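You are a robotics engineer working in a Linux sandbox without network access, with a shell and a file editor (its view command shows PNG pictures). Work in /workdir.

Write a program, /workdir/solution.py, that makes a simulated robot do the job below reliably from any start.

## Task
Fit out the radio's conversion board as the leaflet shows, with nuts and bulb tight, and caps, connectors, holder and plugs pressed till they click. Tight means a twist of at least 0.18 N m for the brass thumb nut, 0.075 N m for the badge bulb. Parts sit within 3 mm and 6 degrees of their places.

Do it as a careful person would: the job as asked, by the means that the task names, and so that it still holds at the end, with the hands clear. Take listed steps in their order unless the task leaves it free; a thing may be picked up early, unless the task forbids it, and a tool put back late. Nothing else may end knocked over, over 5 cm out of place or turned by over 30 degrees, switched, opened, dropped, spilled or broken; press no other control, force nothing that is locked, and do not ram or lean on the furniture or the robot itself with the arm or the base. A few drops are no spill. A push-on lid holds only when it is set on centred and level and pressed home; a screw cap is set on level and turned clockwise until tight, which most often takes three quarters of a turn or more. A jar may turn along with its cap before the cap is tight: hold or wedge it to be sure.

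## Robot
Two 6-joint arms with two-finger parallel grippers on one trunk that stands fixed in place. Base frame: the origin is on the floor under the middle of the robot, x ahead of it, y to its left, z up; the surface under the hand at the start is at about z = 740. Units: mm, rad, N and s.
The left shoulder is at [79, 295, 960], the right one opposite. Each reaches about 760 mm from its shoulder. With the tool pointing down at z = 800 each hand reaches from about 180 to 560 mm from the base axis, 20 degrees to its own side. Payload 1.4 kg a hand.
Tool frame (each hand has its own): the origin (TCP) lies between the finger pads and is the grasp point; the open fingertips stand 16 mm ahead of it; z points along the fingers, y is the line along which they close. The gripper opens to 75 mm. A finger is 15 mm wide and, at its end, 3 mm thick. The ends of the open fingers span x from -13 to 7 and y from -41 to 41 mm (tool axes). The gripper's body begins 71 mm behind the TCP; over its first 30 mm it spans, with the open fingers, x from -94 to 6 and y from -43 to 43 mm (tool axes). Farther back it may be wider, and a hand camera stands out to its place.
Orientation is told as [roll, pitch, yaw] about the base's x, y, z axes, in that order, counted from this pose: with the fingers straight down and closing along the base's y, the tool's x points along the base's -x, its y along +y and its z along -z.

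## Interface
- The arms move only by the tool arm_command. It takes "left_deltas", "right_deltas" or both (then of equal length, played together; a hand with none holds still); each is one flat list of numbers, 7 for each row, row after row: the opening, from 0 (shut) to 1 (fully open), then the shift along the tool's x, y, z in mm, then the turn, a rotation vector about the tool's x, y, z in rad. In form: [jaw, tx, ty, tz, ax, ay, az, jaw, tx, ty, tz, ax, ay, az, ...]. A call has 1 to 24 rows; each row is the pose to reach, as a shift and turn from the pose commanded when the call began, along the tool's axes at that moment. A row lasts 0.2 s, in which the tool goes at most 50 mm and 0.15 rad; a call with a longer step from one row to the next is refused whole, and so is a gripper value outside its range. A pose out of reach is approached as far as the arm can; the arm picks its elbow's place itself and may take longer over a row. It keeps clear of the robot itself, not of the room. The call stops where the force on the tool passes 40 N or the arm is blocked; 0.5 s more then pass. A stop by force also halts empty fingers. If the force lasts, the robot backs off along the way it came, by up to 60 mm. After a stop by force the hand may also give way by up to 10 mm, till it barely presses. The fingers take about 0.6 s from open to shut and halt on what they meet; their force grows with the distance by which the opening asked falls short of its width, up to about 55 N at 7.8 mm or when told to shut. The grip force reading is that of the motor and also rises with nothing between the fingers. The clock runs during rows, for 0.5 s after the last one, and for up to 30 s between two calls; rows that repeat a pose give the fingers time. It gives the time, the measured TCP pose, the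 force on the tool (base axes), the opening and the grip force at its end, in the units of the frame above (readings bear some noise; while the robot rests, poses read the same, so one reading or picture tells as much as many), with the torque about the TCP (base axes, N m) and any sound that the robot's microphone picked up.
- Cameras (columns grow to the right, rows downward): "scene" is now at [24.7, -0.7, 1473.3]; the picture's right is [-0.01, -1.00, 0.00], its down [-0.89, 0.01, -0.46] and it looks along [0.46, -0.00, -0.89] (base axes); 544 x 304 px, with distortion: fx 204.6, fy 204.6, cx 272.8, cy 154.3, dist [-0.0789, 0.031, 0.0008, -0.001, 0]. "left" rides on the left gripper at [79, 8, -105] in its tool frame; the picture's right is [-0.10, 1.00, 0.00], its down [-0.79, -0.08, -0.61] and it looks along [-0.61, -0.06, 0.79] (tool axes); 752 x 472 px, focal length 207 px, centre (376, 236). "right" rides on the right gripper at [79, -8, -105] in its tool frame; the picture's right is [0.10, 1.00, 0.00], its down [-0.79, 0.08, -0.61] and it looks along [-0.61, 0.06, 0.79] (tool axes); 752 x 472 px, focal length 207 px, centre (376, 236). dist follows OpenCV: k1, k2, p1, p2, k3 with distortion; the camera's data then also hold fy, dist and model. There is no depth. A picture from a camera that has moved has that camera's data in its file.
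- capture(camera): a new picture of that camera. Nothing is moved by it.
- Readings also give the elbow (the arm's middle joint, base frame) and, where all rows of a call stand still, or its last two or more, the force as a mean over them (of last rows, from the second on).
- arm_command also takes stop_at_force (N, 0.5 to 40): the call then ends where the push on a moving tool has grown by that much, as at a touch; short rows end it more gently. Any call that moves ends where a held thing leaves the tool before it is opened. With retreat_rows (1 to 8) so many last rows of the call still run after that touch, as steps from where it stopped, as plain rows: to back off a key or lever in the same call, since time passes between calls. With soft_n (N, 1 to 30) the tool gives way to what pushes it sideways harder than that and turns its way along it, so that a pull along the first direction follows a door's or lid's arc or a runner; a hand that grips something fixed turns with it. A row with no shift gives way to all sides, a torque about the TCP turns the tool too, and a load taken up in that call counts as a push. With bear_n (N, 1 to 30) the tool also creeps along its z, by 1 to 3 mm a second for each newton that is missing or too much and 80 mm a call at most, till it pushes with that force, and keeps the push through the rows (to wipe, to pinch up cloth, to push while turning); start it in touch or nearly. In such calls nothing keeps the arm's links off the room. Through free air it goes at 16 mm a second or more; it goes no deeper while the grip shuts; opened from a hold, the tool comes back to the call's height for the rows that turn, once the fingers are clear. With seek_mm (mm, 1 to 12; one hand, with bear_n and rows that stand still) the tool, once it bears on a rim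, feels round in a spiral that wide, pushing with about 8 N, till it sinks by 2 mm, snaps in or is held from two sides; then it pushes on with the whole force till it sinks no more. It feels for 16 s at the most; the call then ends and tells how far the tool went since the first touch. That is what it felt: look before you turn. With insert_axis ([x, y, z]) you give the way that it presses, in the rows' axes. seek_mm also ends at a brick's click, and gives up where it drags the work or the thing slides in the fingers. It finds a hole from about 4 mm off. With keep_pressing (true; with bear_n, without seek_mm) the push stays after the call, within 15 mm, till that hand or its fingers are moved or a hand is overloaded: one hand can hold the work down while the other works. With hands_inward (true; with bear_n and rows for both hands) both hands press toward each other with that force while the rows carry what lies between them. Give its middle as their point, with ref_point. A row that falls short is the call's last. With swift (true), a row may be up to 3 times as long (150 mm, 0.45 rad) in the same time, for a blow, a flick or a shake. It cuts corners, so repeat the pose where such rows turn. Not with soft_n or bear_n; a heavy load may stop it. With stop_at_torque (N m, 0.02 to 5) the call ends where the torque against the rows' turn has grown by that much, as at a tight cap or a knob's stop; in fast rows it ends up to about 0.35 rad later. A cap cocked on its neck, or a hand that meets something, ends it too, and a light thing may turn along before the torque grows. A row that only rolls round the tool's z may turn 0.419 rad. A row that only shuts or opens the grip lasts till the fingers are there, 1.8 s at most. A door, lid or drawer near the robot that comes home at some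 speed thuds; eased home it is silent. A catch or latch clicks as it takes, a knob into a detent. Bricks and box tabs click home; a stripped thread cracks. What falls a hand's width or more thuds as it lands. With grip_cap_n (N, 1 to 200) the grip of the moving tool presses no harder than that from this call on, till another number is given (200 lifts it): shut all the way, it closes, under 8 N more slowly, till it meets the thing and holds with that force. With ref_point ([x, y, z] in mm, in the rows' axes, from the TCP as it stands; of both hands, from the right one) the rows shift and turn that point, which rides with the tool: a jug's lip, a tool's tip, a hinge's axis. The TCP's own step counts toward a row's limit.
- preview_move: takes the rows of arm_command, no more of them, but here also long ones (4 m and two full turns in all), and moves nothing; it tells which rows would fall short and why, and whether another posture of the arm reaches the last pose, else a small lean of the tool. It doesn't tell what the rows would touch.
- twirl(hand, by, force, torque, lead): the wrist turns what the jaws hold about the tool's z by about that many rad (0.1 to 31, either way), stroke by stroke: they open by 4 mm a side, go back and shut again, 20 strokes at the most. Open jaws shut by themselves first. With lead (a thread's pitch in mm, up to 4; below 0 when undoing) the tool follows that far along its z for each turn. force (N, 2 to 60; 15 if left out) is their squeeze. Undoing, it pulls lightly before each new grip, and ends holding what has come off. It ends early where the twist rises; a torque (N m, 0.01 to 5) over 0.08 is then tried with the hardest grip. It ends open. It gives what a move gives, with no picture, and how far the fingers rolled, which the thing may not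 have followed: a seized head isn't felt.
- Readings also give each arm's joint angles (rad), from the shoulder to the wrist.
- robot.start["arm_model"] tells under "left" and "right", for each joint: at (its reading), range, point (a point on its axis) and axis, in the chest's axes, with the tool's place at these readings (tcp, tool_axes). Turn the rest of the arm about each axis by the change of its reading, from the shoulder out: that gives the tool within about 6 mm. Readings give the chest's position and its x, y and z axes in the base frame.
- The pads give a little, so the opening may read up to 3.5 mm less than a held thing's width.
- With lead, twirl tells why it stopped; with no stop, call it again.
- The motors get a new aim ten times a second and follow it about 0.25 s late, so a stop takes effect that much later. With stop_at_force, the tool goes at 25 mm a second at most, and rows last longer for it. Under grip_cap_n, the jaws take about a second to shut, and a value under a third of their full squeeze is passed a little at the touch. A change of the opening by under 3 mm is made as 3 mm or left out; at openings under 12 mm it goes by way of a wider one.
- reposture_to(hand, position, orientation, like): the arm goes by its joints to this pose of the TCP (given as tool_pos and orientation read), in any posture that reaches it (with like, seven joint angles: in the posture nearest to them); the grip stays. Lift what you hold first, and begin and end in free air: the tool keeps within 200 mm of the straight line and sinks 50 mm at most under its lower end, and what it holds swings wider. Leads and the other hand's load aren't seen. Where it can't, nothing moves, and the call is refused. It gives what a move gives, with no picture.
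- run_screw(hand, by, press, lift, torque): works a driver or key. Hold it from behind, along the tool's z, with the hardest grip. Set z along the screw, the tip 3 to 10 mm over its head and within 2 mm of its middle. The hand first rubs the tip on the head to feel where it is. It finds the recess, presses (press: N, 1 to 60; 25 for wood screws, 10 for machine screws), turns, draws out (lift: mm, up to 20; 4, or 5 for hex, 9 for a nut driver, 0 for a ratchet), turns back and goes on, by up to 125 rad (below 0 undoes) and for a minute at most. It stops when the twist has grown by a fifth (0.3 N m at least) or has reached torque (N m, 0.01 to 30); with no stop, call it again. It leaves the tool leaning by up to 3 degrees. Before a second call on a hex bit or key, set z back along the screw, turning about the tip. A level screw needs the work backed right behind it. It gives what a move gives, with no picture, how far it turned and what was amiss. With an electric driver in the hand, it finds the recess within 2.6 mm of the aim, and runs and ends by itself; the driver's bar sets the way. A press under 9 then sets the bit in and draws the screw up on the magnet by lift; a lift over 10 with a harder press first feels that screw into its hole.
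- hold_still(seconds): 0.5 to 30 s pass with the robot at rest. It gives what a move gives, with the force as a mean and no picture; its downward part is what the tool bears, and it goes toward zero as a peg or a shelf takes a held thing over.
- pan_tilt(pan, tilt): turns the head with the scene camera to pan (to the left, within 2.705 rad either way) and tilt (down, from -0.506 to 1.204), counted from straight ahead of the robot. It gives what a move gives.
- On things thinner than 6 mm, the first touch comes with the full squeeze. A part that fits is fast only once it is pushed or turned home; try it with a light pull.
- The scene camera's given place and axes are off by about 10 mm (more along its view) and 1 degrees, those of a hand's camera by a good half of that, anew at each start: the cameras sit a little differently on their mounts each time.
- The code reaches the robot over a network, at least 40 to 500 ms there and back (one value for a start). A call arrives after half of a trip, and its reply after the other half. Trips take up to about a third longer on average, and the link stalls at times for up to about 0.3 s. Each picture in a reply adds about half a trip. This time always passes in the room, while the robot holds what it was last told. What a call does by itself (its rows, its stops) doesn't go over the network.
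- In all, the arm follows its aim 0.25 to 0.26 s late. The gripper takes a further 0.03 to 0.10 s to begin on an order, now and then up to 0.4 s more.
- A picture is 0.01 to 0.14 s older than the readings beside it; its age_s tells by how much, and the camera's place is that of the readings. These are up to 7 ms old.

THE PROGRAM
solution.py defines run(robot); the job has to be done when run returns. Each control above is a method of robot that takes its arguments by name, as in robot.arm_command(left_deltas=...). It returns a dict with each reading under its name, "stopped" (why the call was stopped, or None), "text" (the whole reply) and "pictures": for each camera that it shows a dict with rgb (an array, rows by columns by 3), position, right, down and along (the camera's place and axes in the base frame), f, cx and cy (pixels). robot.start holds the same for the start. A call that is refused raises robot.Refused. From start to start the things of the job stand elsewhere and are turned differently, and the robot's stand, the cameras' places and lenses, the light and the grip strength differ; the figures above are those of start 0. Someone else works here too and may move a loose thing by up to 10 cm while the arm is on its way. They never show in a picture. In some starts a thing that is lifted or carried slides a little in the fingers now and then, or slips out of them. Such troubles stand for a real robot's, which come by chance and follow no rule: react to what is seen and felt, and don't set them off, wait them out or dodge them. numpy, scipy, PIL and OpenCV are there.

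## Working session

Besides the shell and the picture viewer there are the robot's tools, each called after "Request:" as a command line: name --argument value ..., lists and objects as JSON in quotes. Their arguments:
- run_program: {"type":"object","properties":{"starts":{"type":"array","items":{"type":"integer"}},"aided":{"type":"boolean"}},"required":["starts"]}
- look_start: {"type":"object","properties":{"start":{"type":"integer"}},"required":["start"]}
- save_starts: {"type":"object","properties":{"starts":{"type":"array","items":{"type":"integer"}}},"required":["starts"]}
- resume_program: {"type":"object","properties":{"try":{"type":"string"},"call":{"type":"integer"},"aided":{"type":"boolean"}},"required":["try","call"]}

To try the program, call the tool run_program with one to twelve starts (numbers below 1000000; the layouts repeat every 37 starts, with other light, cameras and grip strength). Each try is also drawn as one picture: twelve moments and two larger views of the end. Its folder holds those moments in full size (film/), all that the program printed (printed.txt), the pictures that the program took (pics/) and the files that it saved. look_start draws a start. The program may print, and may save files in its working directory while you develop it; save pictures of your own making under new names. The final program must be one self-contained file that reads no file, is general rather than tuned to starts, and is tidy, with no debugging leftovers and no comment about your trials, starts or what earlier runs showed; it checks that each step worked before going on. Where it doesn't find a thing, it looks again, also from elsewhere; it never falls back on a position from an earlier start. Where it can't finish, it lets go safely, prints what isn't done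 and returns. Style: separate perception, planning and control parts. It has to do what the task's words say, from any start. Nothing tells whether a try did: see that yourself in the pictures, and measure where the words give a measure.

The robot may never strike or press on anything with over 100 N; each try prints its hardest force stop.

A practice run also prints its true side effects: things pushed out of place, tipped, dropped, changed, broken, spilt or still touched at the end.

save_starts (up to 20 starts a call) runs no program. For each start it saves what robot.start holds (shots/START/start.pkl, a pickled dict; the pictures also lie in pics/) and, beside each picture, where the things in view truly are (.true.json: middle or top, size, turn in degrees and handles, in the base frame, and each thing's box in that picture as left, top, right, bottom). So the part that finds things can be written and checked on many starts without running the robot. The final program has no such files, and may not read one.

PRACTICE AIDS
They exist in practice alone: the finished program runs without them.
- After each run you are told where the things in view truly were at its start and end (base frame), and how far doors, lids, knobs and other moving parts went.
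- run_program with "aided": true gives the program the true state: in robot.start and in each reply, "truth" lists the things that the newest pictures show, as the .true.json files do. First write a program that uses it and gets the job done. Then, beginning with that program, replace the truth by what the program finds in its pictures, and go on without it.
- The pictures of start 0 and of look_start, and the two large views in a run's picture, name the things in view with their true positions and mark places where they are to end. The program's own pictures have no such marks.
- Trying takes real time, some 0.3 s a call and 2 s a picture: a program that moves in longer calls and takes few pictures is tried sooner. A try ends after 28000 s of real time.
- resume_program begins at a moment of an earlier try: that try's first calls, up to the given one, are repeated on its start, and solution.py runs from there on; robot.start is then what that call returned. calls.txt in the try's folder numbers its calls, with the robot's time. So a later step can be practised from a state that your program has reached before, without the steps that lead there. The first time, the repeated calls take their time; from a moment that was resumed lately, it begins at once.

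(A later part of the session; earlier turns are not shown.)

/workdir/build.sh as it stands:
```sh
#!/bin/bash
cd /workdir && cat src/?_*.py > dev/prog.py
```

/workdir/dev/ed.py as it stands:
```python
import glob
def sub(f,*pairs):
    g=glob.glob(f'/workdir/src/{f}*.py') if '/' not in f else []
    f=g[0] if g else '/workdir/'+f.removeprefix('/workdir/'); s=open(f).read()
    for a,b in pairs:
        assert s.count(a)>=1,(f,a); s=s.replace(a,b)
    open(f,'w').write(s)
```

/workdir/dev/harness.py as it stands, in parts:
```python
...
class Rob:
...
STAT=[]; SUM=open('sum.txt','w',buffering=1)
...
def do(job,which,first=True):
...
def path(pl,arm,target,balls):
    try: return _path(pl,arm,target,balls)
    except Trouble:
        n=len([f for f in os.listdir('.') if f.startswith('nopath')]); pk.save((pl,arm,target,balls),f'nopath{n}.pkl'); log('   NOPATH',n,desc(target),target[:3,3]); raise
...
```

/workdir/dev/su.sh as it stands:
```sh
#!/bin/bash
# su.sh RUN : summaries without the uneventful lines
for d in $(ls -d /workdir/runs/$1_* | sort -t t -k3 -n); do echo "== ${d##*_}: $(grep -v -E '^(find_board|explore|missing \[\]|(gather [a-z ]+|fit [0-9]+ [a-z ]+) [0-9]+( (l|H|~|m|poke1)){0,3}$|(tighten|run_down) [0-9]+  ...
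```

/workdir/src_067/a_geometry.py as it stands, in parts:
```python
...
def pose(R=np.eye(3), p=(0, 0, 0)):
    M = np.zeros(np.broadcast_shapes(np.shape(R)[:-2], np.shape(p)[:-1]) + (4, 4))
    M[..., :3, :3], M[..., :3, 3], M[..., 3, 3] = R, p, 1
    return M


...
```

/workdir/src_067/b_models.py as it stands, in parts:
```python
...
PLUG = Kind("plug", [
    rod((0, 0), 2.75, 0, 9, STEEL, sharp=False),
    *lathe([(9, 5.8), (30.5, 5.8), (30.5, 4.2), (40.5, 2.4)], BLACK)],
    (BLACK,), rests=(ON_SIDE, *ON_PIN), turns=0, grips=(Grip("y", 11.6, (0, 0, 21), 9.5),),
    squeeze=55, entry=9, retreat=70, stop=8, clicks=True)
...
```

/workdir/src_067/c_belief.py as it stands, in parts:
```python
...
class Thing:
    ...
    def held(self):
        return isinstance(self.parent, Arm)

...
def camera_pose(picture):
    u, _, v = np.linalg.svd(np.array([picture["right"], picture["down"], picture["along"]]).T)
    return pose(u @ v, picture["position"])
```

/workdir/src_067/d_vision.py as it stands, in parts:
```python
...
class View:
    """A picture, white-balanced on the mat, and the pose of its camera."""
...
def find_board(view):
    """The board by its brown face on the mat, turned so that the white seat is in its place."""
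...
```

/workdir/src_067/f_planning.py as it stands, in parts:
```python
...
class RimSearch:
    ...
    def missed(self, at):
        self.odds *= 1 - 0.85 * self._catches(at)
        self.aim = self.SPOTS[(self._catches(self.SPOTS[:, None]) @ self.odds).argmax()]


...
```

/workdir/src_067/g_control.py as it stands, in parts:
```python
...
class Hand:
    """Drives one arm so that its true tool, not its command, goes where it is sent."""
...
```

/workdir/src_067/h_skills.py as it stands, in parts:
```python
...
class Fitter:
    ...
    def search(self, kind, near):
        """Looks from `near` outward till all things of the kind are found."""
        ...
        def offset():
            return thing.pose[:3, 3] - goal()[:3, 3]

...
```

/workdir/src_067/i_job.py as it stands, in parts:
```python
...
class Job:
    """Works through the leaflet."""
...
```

View /workdir/v/a.png

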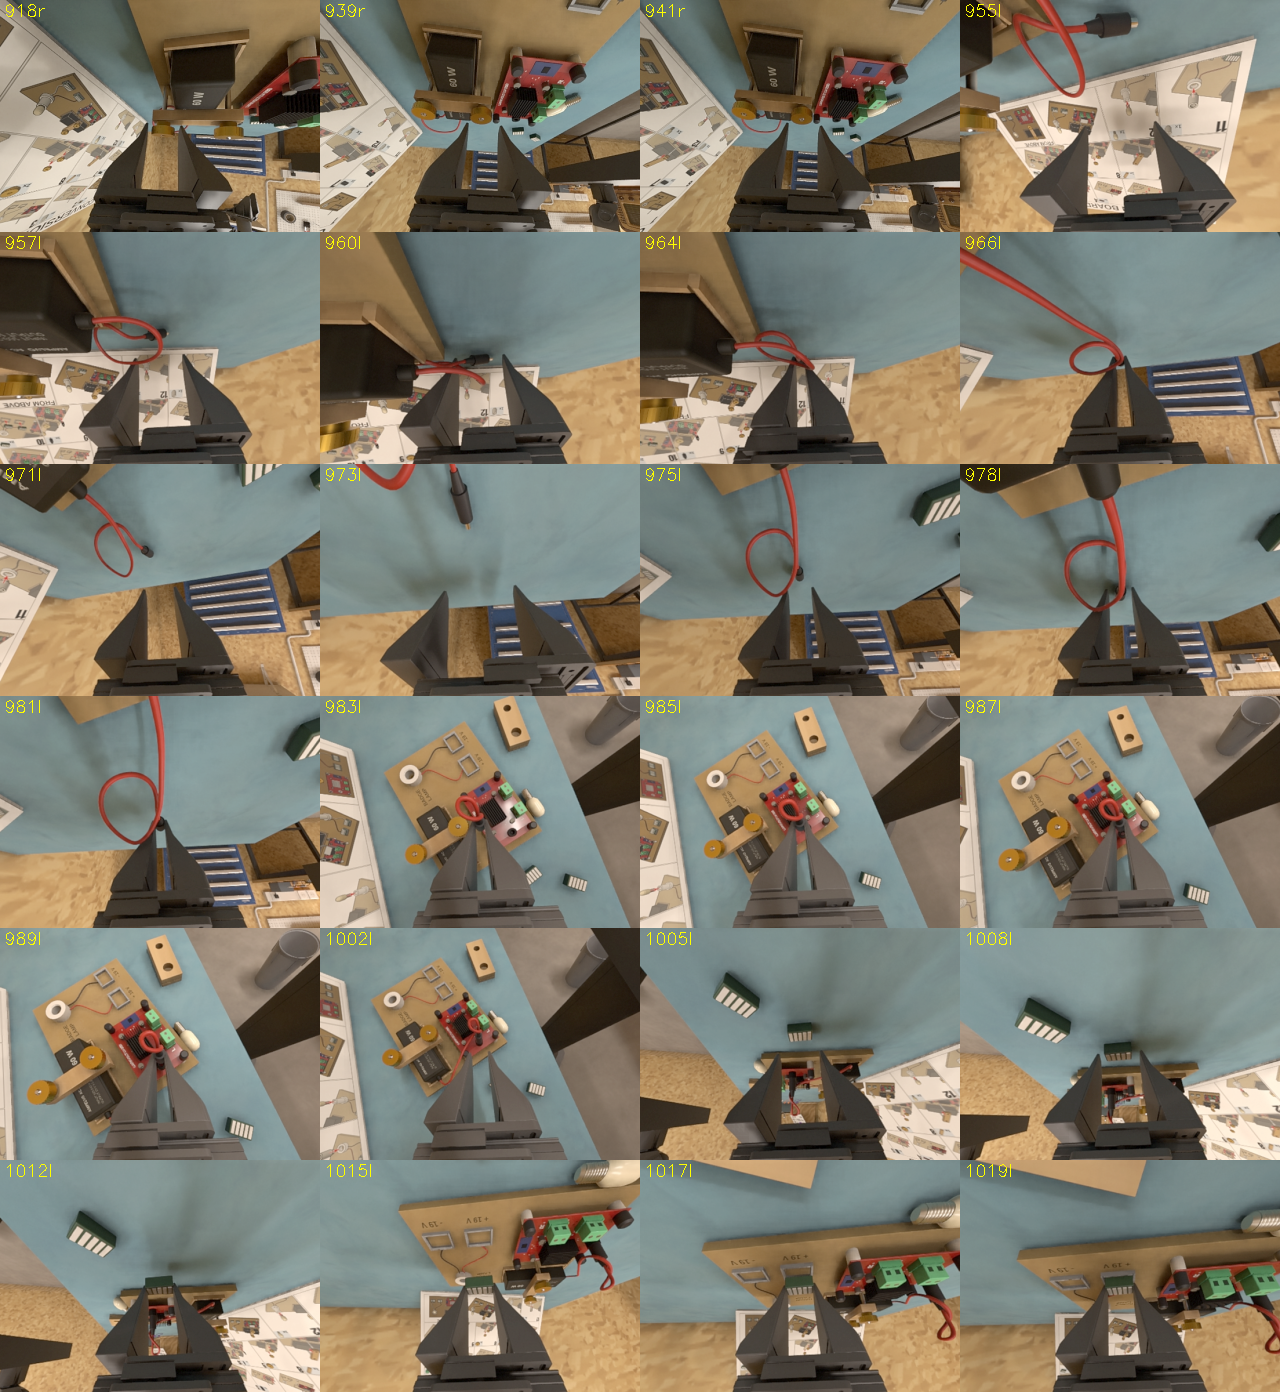

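```bash
cd /workdir/dev && python - <<'EOF'
import ed
ed.sub('e_s',('''        """Places board and leaflet roughly from the head camera; tells whether both were seen."""
        view = View(picture, camera_pose(picture))
''','''        """Places board and leaflet roughly from the head camera; tells whether both were seen.
        The size in which the board shows tells how far along its view the camera truly is."""
        views = [View(picture, camera_pose(picture) @ pose(p=(0, 0, ahead))) for ahead in range(-75, 126, 25)]
        view = max(views, key=lambda v: find_board(v)[0])
'''))
ed.sub('h_s',('''        lands on the rim, it is lifted and tried again where the opening most likely is."""
''','''        lands on the rim, it is lifted and tried again where the opening most likely is.
        The plug is held till it has clicked, as its cord would pull it askew."""
'''),
('''            clicks, tried = hand.clicks, offset()[:2]
''','''            clicks, tried, within = hand.clicks, offset()[:2], False
'''),
('''                if hand.clicks > clicks or offset()[2] < inside and norm(offset()[:2]) < aside:
''','''                within = offset()[2] < inside and norm(offset()[:2]) < aside
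                if hand.clicks > clicks or within and kind is not PLUG:
'''),
('''            search.missed(tried)
''','''            if not within:
                search.missed(tried)
'''))
EOF
cd /workdir && ./build.sh && cat > solution.py <<'EOF'
import sys; sys.path.insert(0,'/workdir/dev')
from harness import *
_press=Hand.press; N=[0]
def press(h,point,way,limit):
    if h.held and h.held.kind is PLUG:
        N[0]+=1
        if N[0]<4: limit=(5,9,13)[N[0]-1]
        r=_press(h,point,way,limit); STAT.append(f'P{limit}:{r:d}'); return r
    return _press(h,point,way,limit)
Hand.press=press
def run(robot):
    job=Job(Rob(robot)); do(job,[0,1,2,3,4,11,15],True)
EOF
```

```text
(no output)
```

Request:
run_program --starts '[316,314,12,0]'

```text
start 316: the program ran to its end; ended at 1076 s after 647 calls; force stops 0; side effects: none; picture: runs/069_start316/film.png
truly, at the start (base frame, mm): conversion board middle [572.0, 77.0, 778.0], turned -88.0 degrees; red amplifier module middle [605.0, -141.0, 751.0], turned -18.0 degrees; white spacer middle [509.0, -91.0, 747.0], turned -44.0 degrees; white spacer middle [379.0, -176.0, 747.0], turned -41.0 degrees; black power supply middle [651.0, 293.0, 756.0], turned -105.0 degrees; wooden clamp bar middle [416.0, 425.0, 746.0], turned -127.0 degrees; black post cap middle [487.0, -129.0, 746.0], turned -121.0 degrees; black post cap middle [427.0, -84.0, 746.0], turned 134.0 degrees; black post cap middle [537.0, -249.0, 746.0], turned -13.0 degrees; black post cap middle [495.0, -300.0, 746.0], turned -30.0 degrees; green terminal block middle [436.0, -278.0, 746.0], turned 46.0 degrees; green terminal block middle [475.0, -183.0, 746.0], turned -136.0 degrees; brass thumb nut middle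 [376.0, 328.0, 747.0], turned 31.0 degrees; brass thumb nut middle [567.0, 304.0, 747.0], turned 58.0 degrees; green lever connector middle [411.0, 169.0, 747.0], turned 38.0 degrees; green lever connector middle [513.0, 292.0, 747.0], turned -25.0 degrees
truly, at the end (base frame, mm): conversion board middle [572.0, 77.0, 778.0], turned -88.0 degrees; red amplifier module middle [526.0, 138.0, 780.0], turned -88.0 degrees; white spacer middle [492.0, 186.0, 762.0], turned 37.0 degrees; black power supply middle [621.0, 142.0, 771.0], turned -88.0 degrees; wooden clamp bar middle [416.0, 425.0, 746.0], turned -127.0 degrees; black post cap middle [487.0, -129.0, 746.0], turned -121.0 degrees; black post cap middle [427.0, -84.0, 746.0], turned 134.0 degrees; black post cap middle [537.0, -249.0, 746.0], turned -13.0 degrees; black post cap middle [495.0, -300.0, 746.0], turned -30.0 degrees; green terminal block middle [436.0, -278.0, 746.0], turned 46.0 degrees; green terminal block middle [475.0, -183.0, 746.0], turned -136.0 degrees; brass thumb nut middle [376.0, 328.0, 747.0], turned 31.0 degrees; brass thumb nut middle [396.0, 229.0, 747.0], turned -121.0 degrees; green lever connector middle [411.0, 169.0, 747.0], turned 38.0 degrees; green lever connector middle [459.0, 247.0, 750.0], turned 42.0 degrees; badge lamp holder middle [501.0, 261.0, 753.0], turned 161.0 degrees
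FAILED 15 the plug is not where it was

start 314: the program ran to its end; ended at 924 s after 542 calls; force stops 0; side effects: none; picture: runs/069_start314/film.png
truly, at the start (base frame, mm): conversion board middle [490.0, -130.0, 778.0], turned -93.0 degrees; red amplifier module middle [528.0, -392.0, 751.0], turned -68.0 degrees; white spacer middle [285.0, -392.0, 747.0], turned 144.0 degrees; white spacer middle [320.0, -291.0, 747.0], turned -96.0 degrees; white spacer middle [458.0, -303.0, 747.0], turned 27.0 degrees; white spacer middle [617.0, -126.0, 747.0], turned -133.0 degrees; black power supply middle [413.0, 237.0, 756.0], turned 102.0 degrees; wooden clamp bar middle [514.0, 85.0, 746.0], turned 131.0 degrees; black post cap middle [339.0, -54.0, 746.0], turned 31.0 degrees; black post cap middle [575.0, -524.0, 746.0], turned 167.0 degrees; black post cap middle [286.0, -302.0, 746.0], turned -40.0 degrees; green terminal block middle [352.0, 60.0, 746.0], turned 19.0 degrees; green terminal block middle [320.0, -7.0, 746.0], turned -60.0 degrees; brass thumb nut middle [364.0, 107.0, 747.0], turned -103.0 degrees; brass thumb nut middle [425.0, 50.0, 747.0], turned -27.0 degrees; green lever connector middle [355.0, -97.0, 747.0], turned -85.0 degrees
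truly, at the end (base frame, mm): conversion board middle [483.0, -124.0, 778.0], turned -90.0 degrees; red amplifier module middle [462.0, 140.0, 751.0], turned -117.0 degrees; white spacer middle [406.0, -112.0, 762.0], turned -155.0 degrees; white spacer middle [407.0, -13.0, 762.0], turned 13.0 degrees; white spacer middle [471.0, -111.0, 762.0], turned 68.0 degrees; white spacer middle [471.0, -13.0, 762.0], turned -120.0 degrees; black power supply middle [534.0, -61.0, 771.0], turned -90.0 degrees; wooden clamp bar middle [319.0, 196.0, 746.0], turned -19.0 degrees; black post cap middle [339.0, -54.0, 746.0], turned 31.0 degrees; black post cap middle [668.0, -443.0, 746.0], turned 126.0 degrees; black post cap middle [286.0, -302.0, 746.0], turned -40.0 degrees; green terminal block middle [352.0, 60.0, 746.0], turned 19.0 degrees; green terminal block middle [320.0, -7.0, 746.0], turned -60.0 degrees; brass thumb nut middle [364.0, 107.0, 747.0], turned -103.0 degrees; brass thumb nut middle [365.0, 166.0, 747.0], turned 152.0 degrees; green lever connector middle [355.0, -97.0, 747.0], turned -85.0 degrees
FAILED 15 the plug is not where it was

start 12: the program ran to its end; ended at 394 s after 278 calls; force stops 0; side effects: none; picture: runs/069_start12/film.png
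truly, at the start (base frame, mm): conversion board middle [375.0, -20.0, 778.0], turned -90.0 degrees; red amplifier module middle [437.0, -291.0, 751.0], turned 112.0 degrees; white spacer middle [223.0, -235.0, 747.0], turned -135.0 degrees; white spacer middle [199.0, -419.0, 747.0], turned 37.0 degrees; white spacer middle [516.0, -217.0, 747.0], turned -143.0 degrees; black power supply middle [396.0, 237.0, 756.0], turned -96.0 degrees; wooden clamp bar middle [288.0, 253.0, 746.0], turned 178.0 degrees; black post cap middle [316.0, -214.0, 746.0], turned 88.0 degrees; black post cap middle [507.0, 47.0, 746.0], turned 1.0 degrees; black post cap middle [257.0, -448.0, 746.0], turned -108.0 degrees; black post cap middle [291.0, -317.0, 746.0], turned -56.0 degrees; green terminal block middle [510.0, -93.0, 746.0], turned -160.0 degrees; green terminal block middle [203.0, 21.0, 746.0], turned 117.0 degrees; brass thumb nut middle [192.0, 71.0, 747.0], turned 176.0 degrees; brass thumb nut middle [217.0, 340.0, 747.0], turned 91.0 degrees; green lever connector middle [524.0, 246.0, 747.0], turned -130.0 degrees
truly, at the end (base frame, mm): conversion board middle [375.0, -20.0, 778.0], turned -90.0 degrees; red amplifier module middle [330.0, 42.0, 780.0], turned -90.0 degrees; white spacer middle [363.0, 91.0, 762.0], turned -114.0 degrees; white spacer middle [298.0, 91.0, 762.0], turned 175.0 degrees; black power supply middle [427.0, 43.0, 771.0], turned -89.0 degrees; wooden clamp bar middle [288.0, 253.0, 746.0], turned 178.0 degrees; black post cap middle [316.0, -214.0, 746.0], turned 88.0 degrees; black post cap middle [507.0, 47.0, 746.0], turned 1.0 degrees; black post cap middle [257.0, -448.0, 746.0], turned -108.0 degrees; black post cap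 middle [291.0, -317.0, 746.0], turned -56.0 degrees; green terminal block middle [510.0, -93.0, 746.0], turned -160.0 degrees; green terminal block middle [203.0, 21.0, 746.0], turned 117.0 degrees; brass thumb nut middle [192.0, 71.0, 747.0], turned 176.0 degrees; brass thumb nut middle [217.0, 340.0, 747.0], turned 91.0 degrees; green lever connector middle [524.0, 246.0, 747.0], turned -130.0 degrees; green lever connector middle [240.0, 190.0, 747.0], turned -63.0 degrees

start 0: the program ran to its end; ended at 482 s after 305 calls; force stops 0; side effects: none; picture: runs/069_start0/film.png
truly, at the start (base frame, mm): conversion board middle [476.0, 76.0, 778.0], turned -93.0 degrees; red amplifier module middle [549.0, -167.0, 751.0], turned 16.0 degrees; white spacer middle [516.0, -88.0, 747.0], turned 147.0 degrees; white spacer middle [610.0, 142.0, 747.0], turned 158.0 degrees; white spacer middle [439.0, -207.0, 747.0], turned -79.0 degrees; black power supply middle [541.0, 311.0, 756.0], turned 31.0 degrees; wooden clamp bar middle [300.0, 186.0, 746.0], turned -160.0 degrees; black post cap middle [442.0, -302.0, 746.0], turned -131.0 degrees; black post cap middle [299.0, -71.0, 746.0], turned 76.0 degrees; black post cap middle [486.0, -254.0, 746.0], turned -111.0 degrees; black post cap middle [341.0, -92.0, 746.0], turned -155.0 degrees; green terminal block middle [288.0, -139.0, 746.0], turned 174.0 degrees; green terminal block middle [610.0, -39.0, 746.0], turned -128.0 degrees; brass thumb nut middle [308.0, 108.0, 747.0], turned 12.0 degrees; brass thumb nut middle [414.0, 281.0, 747.0], turned -105.0 degrees; green lever connector middle [386.0, 399.0, 747.0], turned 0.0 degrees
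truly, at the end (base frame, mm): conversion board middle [476.0, 76.0, 778.0], turned -93.0 degrees; red amplifier module middle [435.0, 140.0, 780.0], turned -92.0 degrees; white spacer middle [406.0, 190.0, 762.0], turned -97.0 degrees; white spacer middle [469.0, 187.0, 762.0], turned -68.0 degrees; black power supply middle [530.0, 136.0, 771.0], turned -92.0 degrees; wooden clamp bar middle [300.0, 186.0, 746.0], turned -160.0 degrees; black post cap middle [442.0, -302.0, 746.0], turned -131.0 degrees; black post cap middle [299.0, -71.0, 746.0], turned 76.0 degrees; black post cap middle [486.0, -254.0, 746.0], turned -111.0 degrees; black post cap middle [341.0, -92.0, 746.0], turned -155.0 degrees; green terminal block middle [288.0, -139.0, 746.0], turned 174.0 degrees; green terminal block middle [610.0, -39.0, 746.0], turned -128.0 degrees; brass thumb nut middle [308.0, 108.0, 747.0], turned 12.0 degrees; brass thumb nut middle [312.0, 297.0, 747.0], turned 59.0 degrees; green lever connector middle [386.0, 399.0, 747.0], turned 0.0 degrees; green lever connector middle [653.0, 399.0, 747.0], turned 119.0 degrees
```

```bash
cd /workdir && cp solution_067.py solution.py; dev/su.sh 069 420; for s in 314 316; do echo; awk '/^STEP/{p=($0~/fit 15/)} p' runs/069_start$s/log.txt | grep -v "fit board\|fit amp" | sed -E 's/ +/ /g; s/M \[[^]]*\]//' | cut -c1-150 | awk '/press</{if(!f)f=NR} {a[NR]=$0} END{s=f?f-8:1; for(i=s;i<s+48&&i<=NR;i++)print a[i]}'; done
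```

```text
== start0: clear_lane thumb nut 152 H l;11 power supply 169 ^ ~;clear_cord 11 power supply 197 s;15 plug 211 P5:0 m P9:0 m P13:0 m [267: : the arm was blocked; the c] l P28:1;cpu 46 calls 305 left [];
== start12: missing ['amplifier', 'thumb nut'];2 spacer 73 [75: is not where it was];4 amplifier 117 s ~;clear_lane lamp holder 166 H l;clear_cord 11 power supply 205;15 plug 207 P5:0 m P9:0 m P13:0 ~ m P33:1;cpu 53 calls 278 left [];
== start314: clear_lane clamp bar 132 H l;clear_lane thumb nut 150 H l;11 power supply 168 ^;clear_cord 11 power supply 197;15 plug 199 l ~ P5:0 P9:0 P13:0 P33:0 P33:0 P33:0 [310: does not go in] l r s [342: is not where it was] r r r r r s [364: is not where it was] r r r r r r r r r r r r [438: no plug is to be found] r r [488: no plug is to be found] s [503: is not where it was] r s [523: is not where it was] r s [539: is not where it was];FAILED 15;cpu 120 calls 542 left [15];
== start316: 0 spacer 30 r;1 spacer 55 D m m;clear_lane thumb nut 171 H [174: is not where it was] H l;clear_lane lever connector 192 H l;11 power supply 208 H l s CORD H [235: is not where it was] [248: is not held right] l CORD H l [280: is not where it was] s CORD H l CORD H l ~ ^ [330: : the held thing left the to] r r r r r r s CORD H l [377: is not where it was] s H l r s ^;clear_cord 11 power supply 437 r s;15 plug 443 [445: is not where it was] s [451: is not where it was] s [458: is not where it was] s [467: is not where it was] s [474: is not where it was] r s ~ l l [541: cannot be set in as it is held] l [553: is not where it was] r r r r r r r r r r r r r s [644: is not where it was];FAILED 15;cpu 161 calls 647 left [15];

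 at [ 0.6 0.2 12.3 0.1 -0.2 0. ]
240 capture {'camera': 'left'} _sight<set_in<fit
 fit plug 55 0.36 0 [ 0. -0.4 -2.4 0. 0.3 0. ]
 fit plug 74 0.35 8 [ 0.2 2.2 16.1 0.4 -0.1 0. ]
 fit plug 89 0.41 34 [ -0.8 0.6 38.3 -16.3 5.8 -0.1]
 seen [ 0.8 0. 12.3 0.1 -0.2 -0. ] slid [ 5.6 0.6 10.6] sd [0.2 0.4] 
241 353s l glide<set_in<fit 3 [441.2 -17.2 801.4] F [-6.3 1. 2.3]  gap 11.0 54.8
 at [ 0.8 0.5 6.2 -0. -0.2 0. ]
242 354s l press<press<set_in 4 [440.1 -16.3 797.7] F [ 3.89 -0.82 3.98]  gap 11.0 55.2
 at [ 0.3 -0.8 2.5 -0. -0. -0. ]
243 355s l press<press<set_in 3 [439.3 -18.1 799.1] F [-3.4 0.6 -0.5]  gap 11.0 54.9
 at [ 1.5 -0.6 4. 0.1 -0.6 0. ]
244 capture {'camera': 'left'} _sight<set_in<fit
 fit plug 55 0.31 0 [0. 0.1 0.4 0.1 0. 0. ]
 fit plug 58 0.39 2 [0.2 1. 6. 0.1 0.1 0. ]
 fit plug 74 0.38 15 [ -0.6 -0.1 21. -14.7 4.9 -0. ]
 seen [ 0.5 -0.3 3.6 0.1 -0.6 0. ] slid [ 5.6 0.6 10.6] sd [0.2 0.4] 
245 357s l glide<set_in<fit 3 [439.6 -18.1 808.7] F [ 0.9 -0.1 -2.4]  gap 11.0 55.2
 at [ 0.7 -0.2 13.4 0.1 -0.6 -0. ]
246 358s l glide<set_in<fit 2 [439.8 -18. 808.3] F [ 2.6 -0.4 -2. ]  gap 11.0 54.8
 at [ 0.8 -0.1 13. 0.1 -0.6 -0. ]
247 capture {'camera': 'left'} _sight<set_in<fit
 fit plug 52 0.44 0 [-0. -0.1 -0.6 0.1 0.1 -0. ]
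 fit plug 55 0.47 0 [-0. -0.2 -1.7 0.1 0.1 -0. ]
 fit plug 78 0.43 15 [ -0.4 0.5 22.4 -14. 5. -0.1]
 seen [ 0.9 -0. 12.7 0.1 -0.6 0. ] slid [ 5.6 0.6 10.6] sd [0.3 0.4] 
248 360s l glide<set_in<fit 3 [439.1 -18.6 802.3] F [-1. 1.2 0.4]  gap 11.0 55.0
 at [ 1. -0.5 6.7 -0.1 -0.2 0. ]
249 361s l press<press<set_in 4 [439.1 -16.7 798. ] F [-2.81 1.61 4.75]  gap 11.0 55.1
 at [-1.1 -1.2 2.3 -0.2 0.7 -0. ]
250 362s l press<press<set_in 4 [440.1 -15.5 794.6] F [-4.06 1.15 7.16]  gap 11.0 55.1
 at [-2.6 -0.8 -0.8 -0.6 1.3 -0. ]
251 364s l press<press<set_in 4 [440. -14.8 792.7] F [-1.52 0.38 10.88]  gap 11.0 54.7
 at [-3. -1.3 -2. -0.6 1.5 -0. ]
252 365s l press<press<set_in 4 [440. -17.1 796.2] F [-3.1 0.8 0.9]  gap 11.0 54.7
 at [-1.2 -0.3 0.3 -0.6 0.9 0. ]
253 capture {'camera': 'left'} _sight<set_in<fit
 fit plug 48 0.39 0 [ 0. -0.2 -1.1 -0. 0.2 0. ]
 fit plug 47 0.38 0 [ 0. -0.2 -1. -0.2 0.2 0. ]
 fit plug 105 0.19 45 [ 1.6 5.3 45.9 2.2 -0.5 0. ]
 seen [-0.2 -0.2 0.4 -0.6 0.9 -0. ] slid [ 5.6 0.6 10.6] sd [0.2 0.4] 
254 367s l glide<set_in<fit 4 [441.8 -16.5 808.1] F [ 3.8 -3.4 -2.2]  gap 11.0 54.7
 at [ 0.8 0.8 12.5 0.1 0.2 -0. ]
255 368s l glide<set_in<fit 2 [442.5 -16.4 807.2] F [ 1.9 -1.7 0.5]  gap 11.0 55.0
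 at [ 0.5 1.4 11.6 0.1 0.2 0. ]
256 capture {'camera': 'left'} _sight<set_in<fit
 fit plug 54 0.55 0 [ 0.1 0.1 0.5 0.1 -0. 0. ]
 fit plug 54 0.54 0 [ 0.1 0.2 0.2 0.3 -0.1 0. ]

STEP fit 15 plug
444 709s l travel<_look_at<observe 9 [555.3 384.2 788.2] F [-2.3 -0.3 1.3]  gap 74.7 0.1
445 capture {'camera': 'left'} _look_at<observe<inspect
 TROUBLE the plug is not where it was
446 710s l open<recover<do 1 [555.2 384.2 788.1] F [-1.18 -0.17 1.3 ]  gap 74.7 0.0
447 712s l glide<recover<do 3 [556.4 383.2 804.2] F [-2. -0.6 -1.1]  gap 74.7 0.2
448 714s l travel<_look_at<observe 9 [605. 249.5 798.3] F [0.7 0.2 1.7]  gap 74.7 0.1
449 capture {'camera': 'left'} _look_at<observe<search
450 719s l travel<_look_at<observe 18 [638.1 326.1 804.4] F [1.3 0. 1.7]  gap 74.7 0.0
451 capture {'camera': 'left'} _look_at<observe<inspect
 TROUBLE the plug is not where it was
452 721s l open<recover<do 1 [637.9 326.1 804.2] F [ 0.24 -0.06 1.63]  gap 74.7 0.0
453 722s l glide<recover<do 2 [638.2 327.1 807.3] F [ 6.5 0.3 -1.8]  gap 74.7 0.1
454 726s l travel<_look_at<observe 18 [604.7 251.7 800.3] F [3. 0.7 0.7]  gap 74.7 0.0
455 capture {'camera': 'left'} _look_at<observe<search
456 731s l travel<_look_at<observe 16 [542.3 235.4 829.7] F [10.2 0.3 -1.6]  gap 74.7 0.0
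457 735s l travel<_look_at<observe 15 [574.5 230.7 790. ] F [0.3 0.3 2.6]  gap 74.7 0.0
458 capture {'camera': 'left'} _look_at<observe<inspect
 TROUBLE the plug is not where it was
459 737s l open<recover<do 1 [574.3 230.7 789.8] F [0.37 0.6 1.44]  gap 74.7 0.0
460 738s l glide<recover<do 3 [575. 231.2 803.4] F [-0.7 0.2 -2.4]  gap 74.7 0.1
461 742s l travel<_look_at<observe 16 [540.9 251.4 832. ] F [10.2 0.5 -0.8]  gap 74.7 0.0
462 746s l travel<_look_at<observe 15 [596.9 284.2 794.1] F [ 0.4 -0.2 1.5]  gap 74.7 0.2
463 capture {'camera': 'left'} _look_at<observe<search
464 750s l travel<_look_at<observe 14 [603.7 356.1 815.5] F [-2.4 0.6 1.5]  gap 74.7 0.1
465 capture {'camera': 'left'} _look_at<observe<inspect
466 752s l travel<_look_at<observe 4 [612.6 375. 790.4] F [-0.4 -0.1 2.5]  gap 74.7 0.0
467 capture {'camera': 'left'} _look_at<observe<inspect
 TROUBLE the plug is not where it was
468 754s l open<recover<do 1 [612.5 375. 790.3] F [-0.32 0.12 1.84]  gap 74.7 0.1
469 755s l glide<recover<do 3 [611.6 373.8 806.4] F [-6.1 0.1 -0.6]  gap 74.7 0.0
470 758s l travel<_look_at<observe 13 [595.8 284.7 792.3] F [4.6 1. 0. ]  gap 74.7 0.1
471 capture {'camera': 'left'} _look_at<observe<search
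472 763s l travel<_look_at<observe 12 [594.4 264.3 830.1] F [-5.7 -0.2 -0.2]  gap 74.7 0.1
473 766s l travel<_look_at<observe 11 [634.4 272.2 807.7] F [ 5.3 -0.2 -0.2]  gap 74.7 0.2
474 capture {'camera': 'left'} _look_at<observe<inspect
 TROUBLE the plug is not where it was
475 767s l open<recover<do 1 [633.9 272.2 806.9] F [-2.44 0.01 0.74]  gap 74.7 0.1
476 768s l glide<recover<do 2 [635.9 272.9 811.1] F [-4.8 1.6 -0.4]  gap 74.7 0.1
477 770s l travel<_look_at<observe 6 [626.4 184.2 855.2] F [ 8.5 -0.3 -0.1]  gap 74.7 0.0
478 capture {'camera': 'left'} _look_at<observe<search
479 774s l travel<_look_at<observe 13 [552.9 223.9 829.3] F [ 6.9 0.1 -0.8]  gap 74.7 0.1
480 777s l travel<_look_at<observe 12 [531.4 273.8 805.6] F [ 5.9 0.2 -0.9]  gap 74.7 0.1
481 capture {'camera': 'left'} _look_at<observe<search
 REVIEW cap [573. 307. 746.]
482 780s l travel<_look_at<observe 5 [549.4 351. 797. ] F [-1.6 -0.5 1.3]  gap 74.7 0.0
483 capture {'camera': 'left'} _look_at<observe<inspect
484 782s l travel<_look_at<observe 4 [528.7 390.5 790.9] F [ 1.6 -0.2 1.3]  gap 74.7 0.1
```

```bash
cd /workdir && cat dev/sc.py; awk '/^STEP/{p=($0~/fit 15/)} p' runs/069_start314/log.txt | grep -v "fit board\|fit amp\|^      at" | sed -E 's/ +/ /g; s/M \[[^]]*\]//; s/\{.*\}//' | cut -c1-110 | awk '$1==240{exit} {print}' | grep -E "LEG|fit plug|capture|close|seen|SLID" | tail -48; cd dev; ls ../runs/069_start314/st | grep jpg | sort -n | awk -F. '$1>215&&$1<345{printf "%s ",$1}'
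```

```text
# sc.py RUN:n[,u,v,w] ...  plain crops of st pictures
import sys,cv2,numpy as np
out=[]; run=None
for a in sys.argv[1:]:
    if ':' in a: run,a=a.split(':')
    n,*r=a.split(','); u,v,w=map(float,r) if r else (376,190,440)
    im=cv2.imread(f'/workdir/runs/{run}/st/{n}.jpg')
    s=420/w; c=cv2.warpAffine(im,np.array([[s,0,210-s*u],[0,s,160-s*v]]),(420,320),flags=cv2.INTER_CUBIC)
    c=(255*(c/255.)**0.7).astype('u1'); cv2.putText(c,run[-6:]+':'+n,(4,16),0,.55,(0,255,255),1); out.append(c)
while len(out)%3: out.append(0*out[0])
cv2.imwrite('/workdir/v/a.png',np.vstack([np.hstack(out[i:i+3]) for i in range(0,len(out),3)]))
203 capture  _look_at<observe<inspect
 LEG plug [508. 123. 746.] left yaw -130 tilt -5 -> yaw 75 tilt -5 [515. 195. 746.] width 11.6
206 capture  pick<fetch<fit
 fit plug 62 0.88 1 [-0.6 -0.1 -1.2 -0.2 0.1 -0.2]
209 capture  pick<fetch<fit
 fit plug 70 0.63 1 [-0.2 -0.2 -0.4 0.2 -0.1 0.9]
210 315s l close<pick<fetch 2 [503.4 131. 758.3] F [-0.12 0.08 4.15]  gap 10.6 55.1
212 capture  _lift<pick<fetch
 fit plug 48 0.80 1 [-0.5 -0.3 -1.8 -0.1 0.1 0.4]
215 capture  lay<fetch<fit
 fit plug 47 0.72 1 [ 0.2 0.6 -1.2 0.1 -0. -0.4]
220 capture  lay<fetch<fit
 fit plug 51 0.72 14 [ 5.2 -1. -4.7 -0.3 0.2 -19.4]
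222 capture  _look_at<observe<inspect
224 capture  _look_at<observe<inspect
 LEG plug [514. 172. 746.] left yaw 53 tilt 40 -> yaw 71 tilt -50 final lean -0.00 width 11.6
226 capture  pick<fetch<fit
 fit plug 70 0.44 7 [ 0. 1.1 0.9 -0.5 0.2 1.6]
 fit plug 69 0.56 3 [ 2.2 4.7 0.3 -0.2 0.1 2.1]
229 capture  pick<fetch<fit
 fit plug 74 0.38 5 [ 0.5 -0.5 0.7 -0.5 0.2 -1.9]
230 341s l close<pick<fetch 2 [508.9 176.2 758.4] F [-3.83 1.89 3.29]  gap 11.0 54.9
232 capture  _lift<pick<fetch
 fit plug 55 0.38 1 [ 1.1 1.3 0.5 0.2 -0.1 0.1]
 fit plug 62 0.45 0 [ 0.5 0.7 1.2 0.6 -0.4 -0.2]
 fit plug 54 0.81 5 [-2.6 -3.7 1. -8. 5.6 0.4]
 SLID
234 capture  come_over<set_in<fit
 fit plug 54 0.54 1 [ 0.1 -0.2 -1.5 -0.4 0.4 0. ]
 fit plug 56 0.46 0 [ 0.1 -0.1 0.2 -0.5 0.3 0. ]
 fit plug 58 0.53 0 [ 0. 0. 1.6 -0.8 0.4 0. ]
236 capture  come_over<set_in<fit
 fit plug 54 0.43 0 [ 0. -0.1 -0.8 -0. 0.2 0. ]
 fit plug 54 0.38 0 [ 0. -0. -0.9 0.1 0.1 0. ]
 fit plug 78 0.34 13 [ 1.2 4.3 19.3 3.8 -1. 0. ]
238 capture  _sight<set_in<fit
 fit plug 53 0.49 0 [ 0.1 -0.3 -2.1 -0.1 0.1 0. ]
 fit plug 51 0.50 0 [ 0.1 -0.3 -3.7 0.3 0. 0. ]
 fit plug 68 0.51 4 [ 0.1 -0.6 3.4 -8.8 3.5 -0.1]
 seen [ 0.9 1.3 24.3 0.1 -0.2 0. ] slid [ 5.6 0.6 10.6] sd [0.2 0.4] 
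220 222 224 226 229 232 234 236 238 240 244 247 253 256 264 267 280 283 296 299 309 313 318 323 326 328 330 333 335 338 340 342 
```

```bash
cd /workdir/dev; python sc.py 069_start314:224,376,110,260 229,376,200,160 232,376,200,160 240,376,210,110 309,376,210,110 313 069_start316:445,376,110,300 451,376,110,300 458,376,110,300 465,376,110,300 467,376,110,300 474,376,110,300
```

```text
(no output)
```

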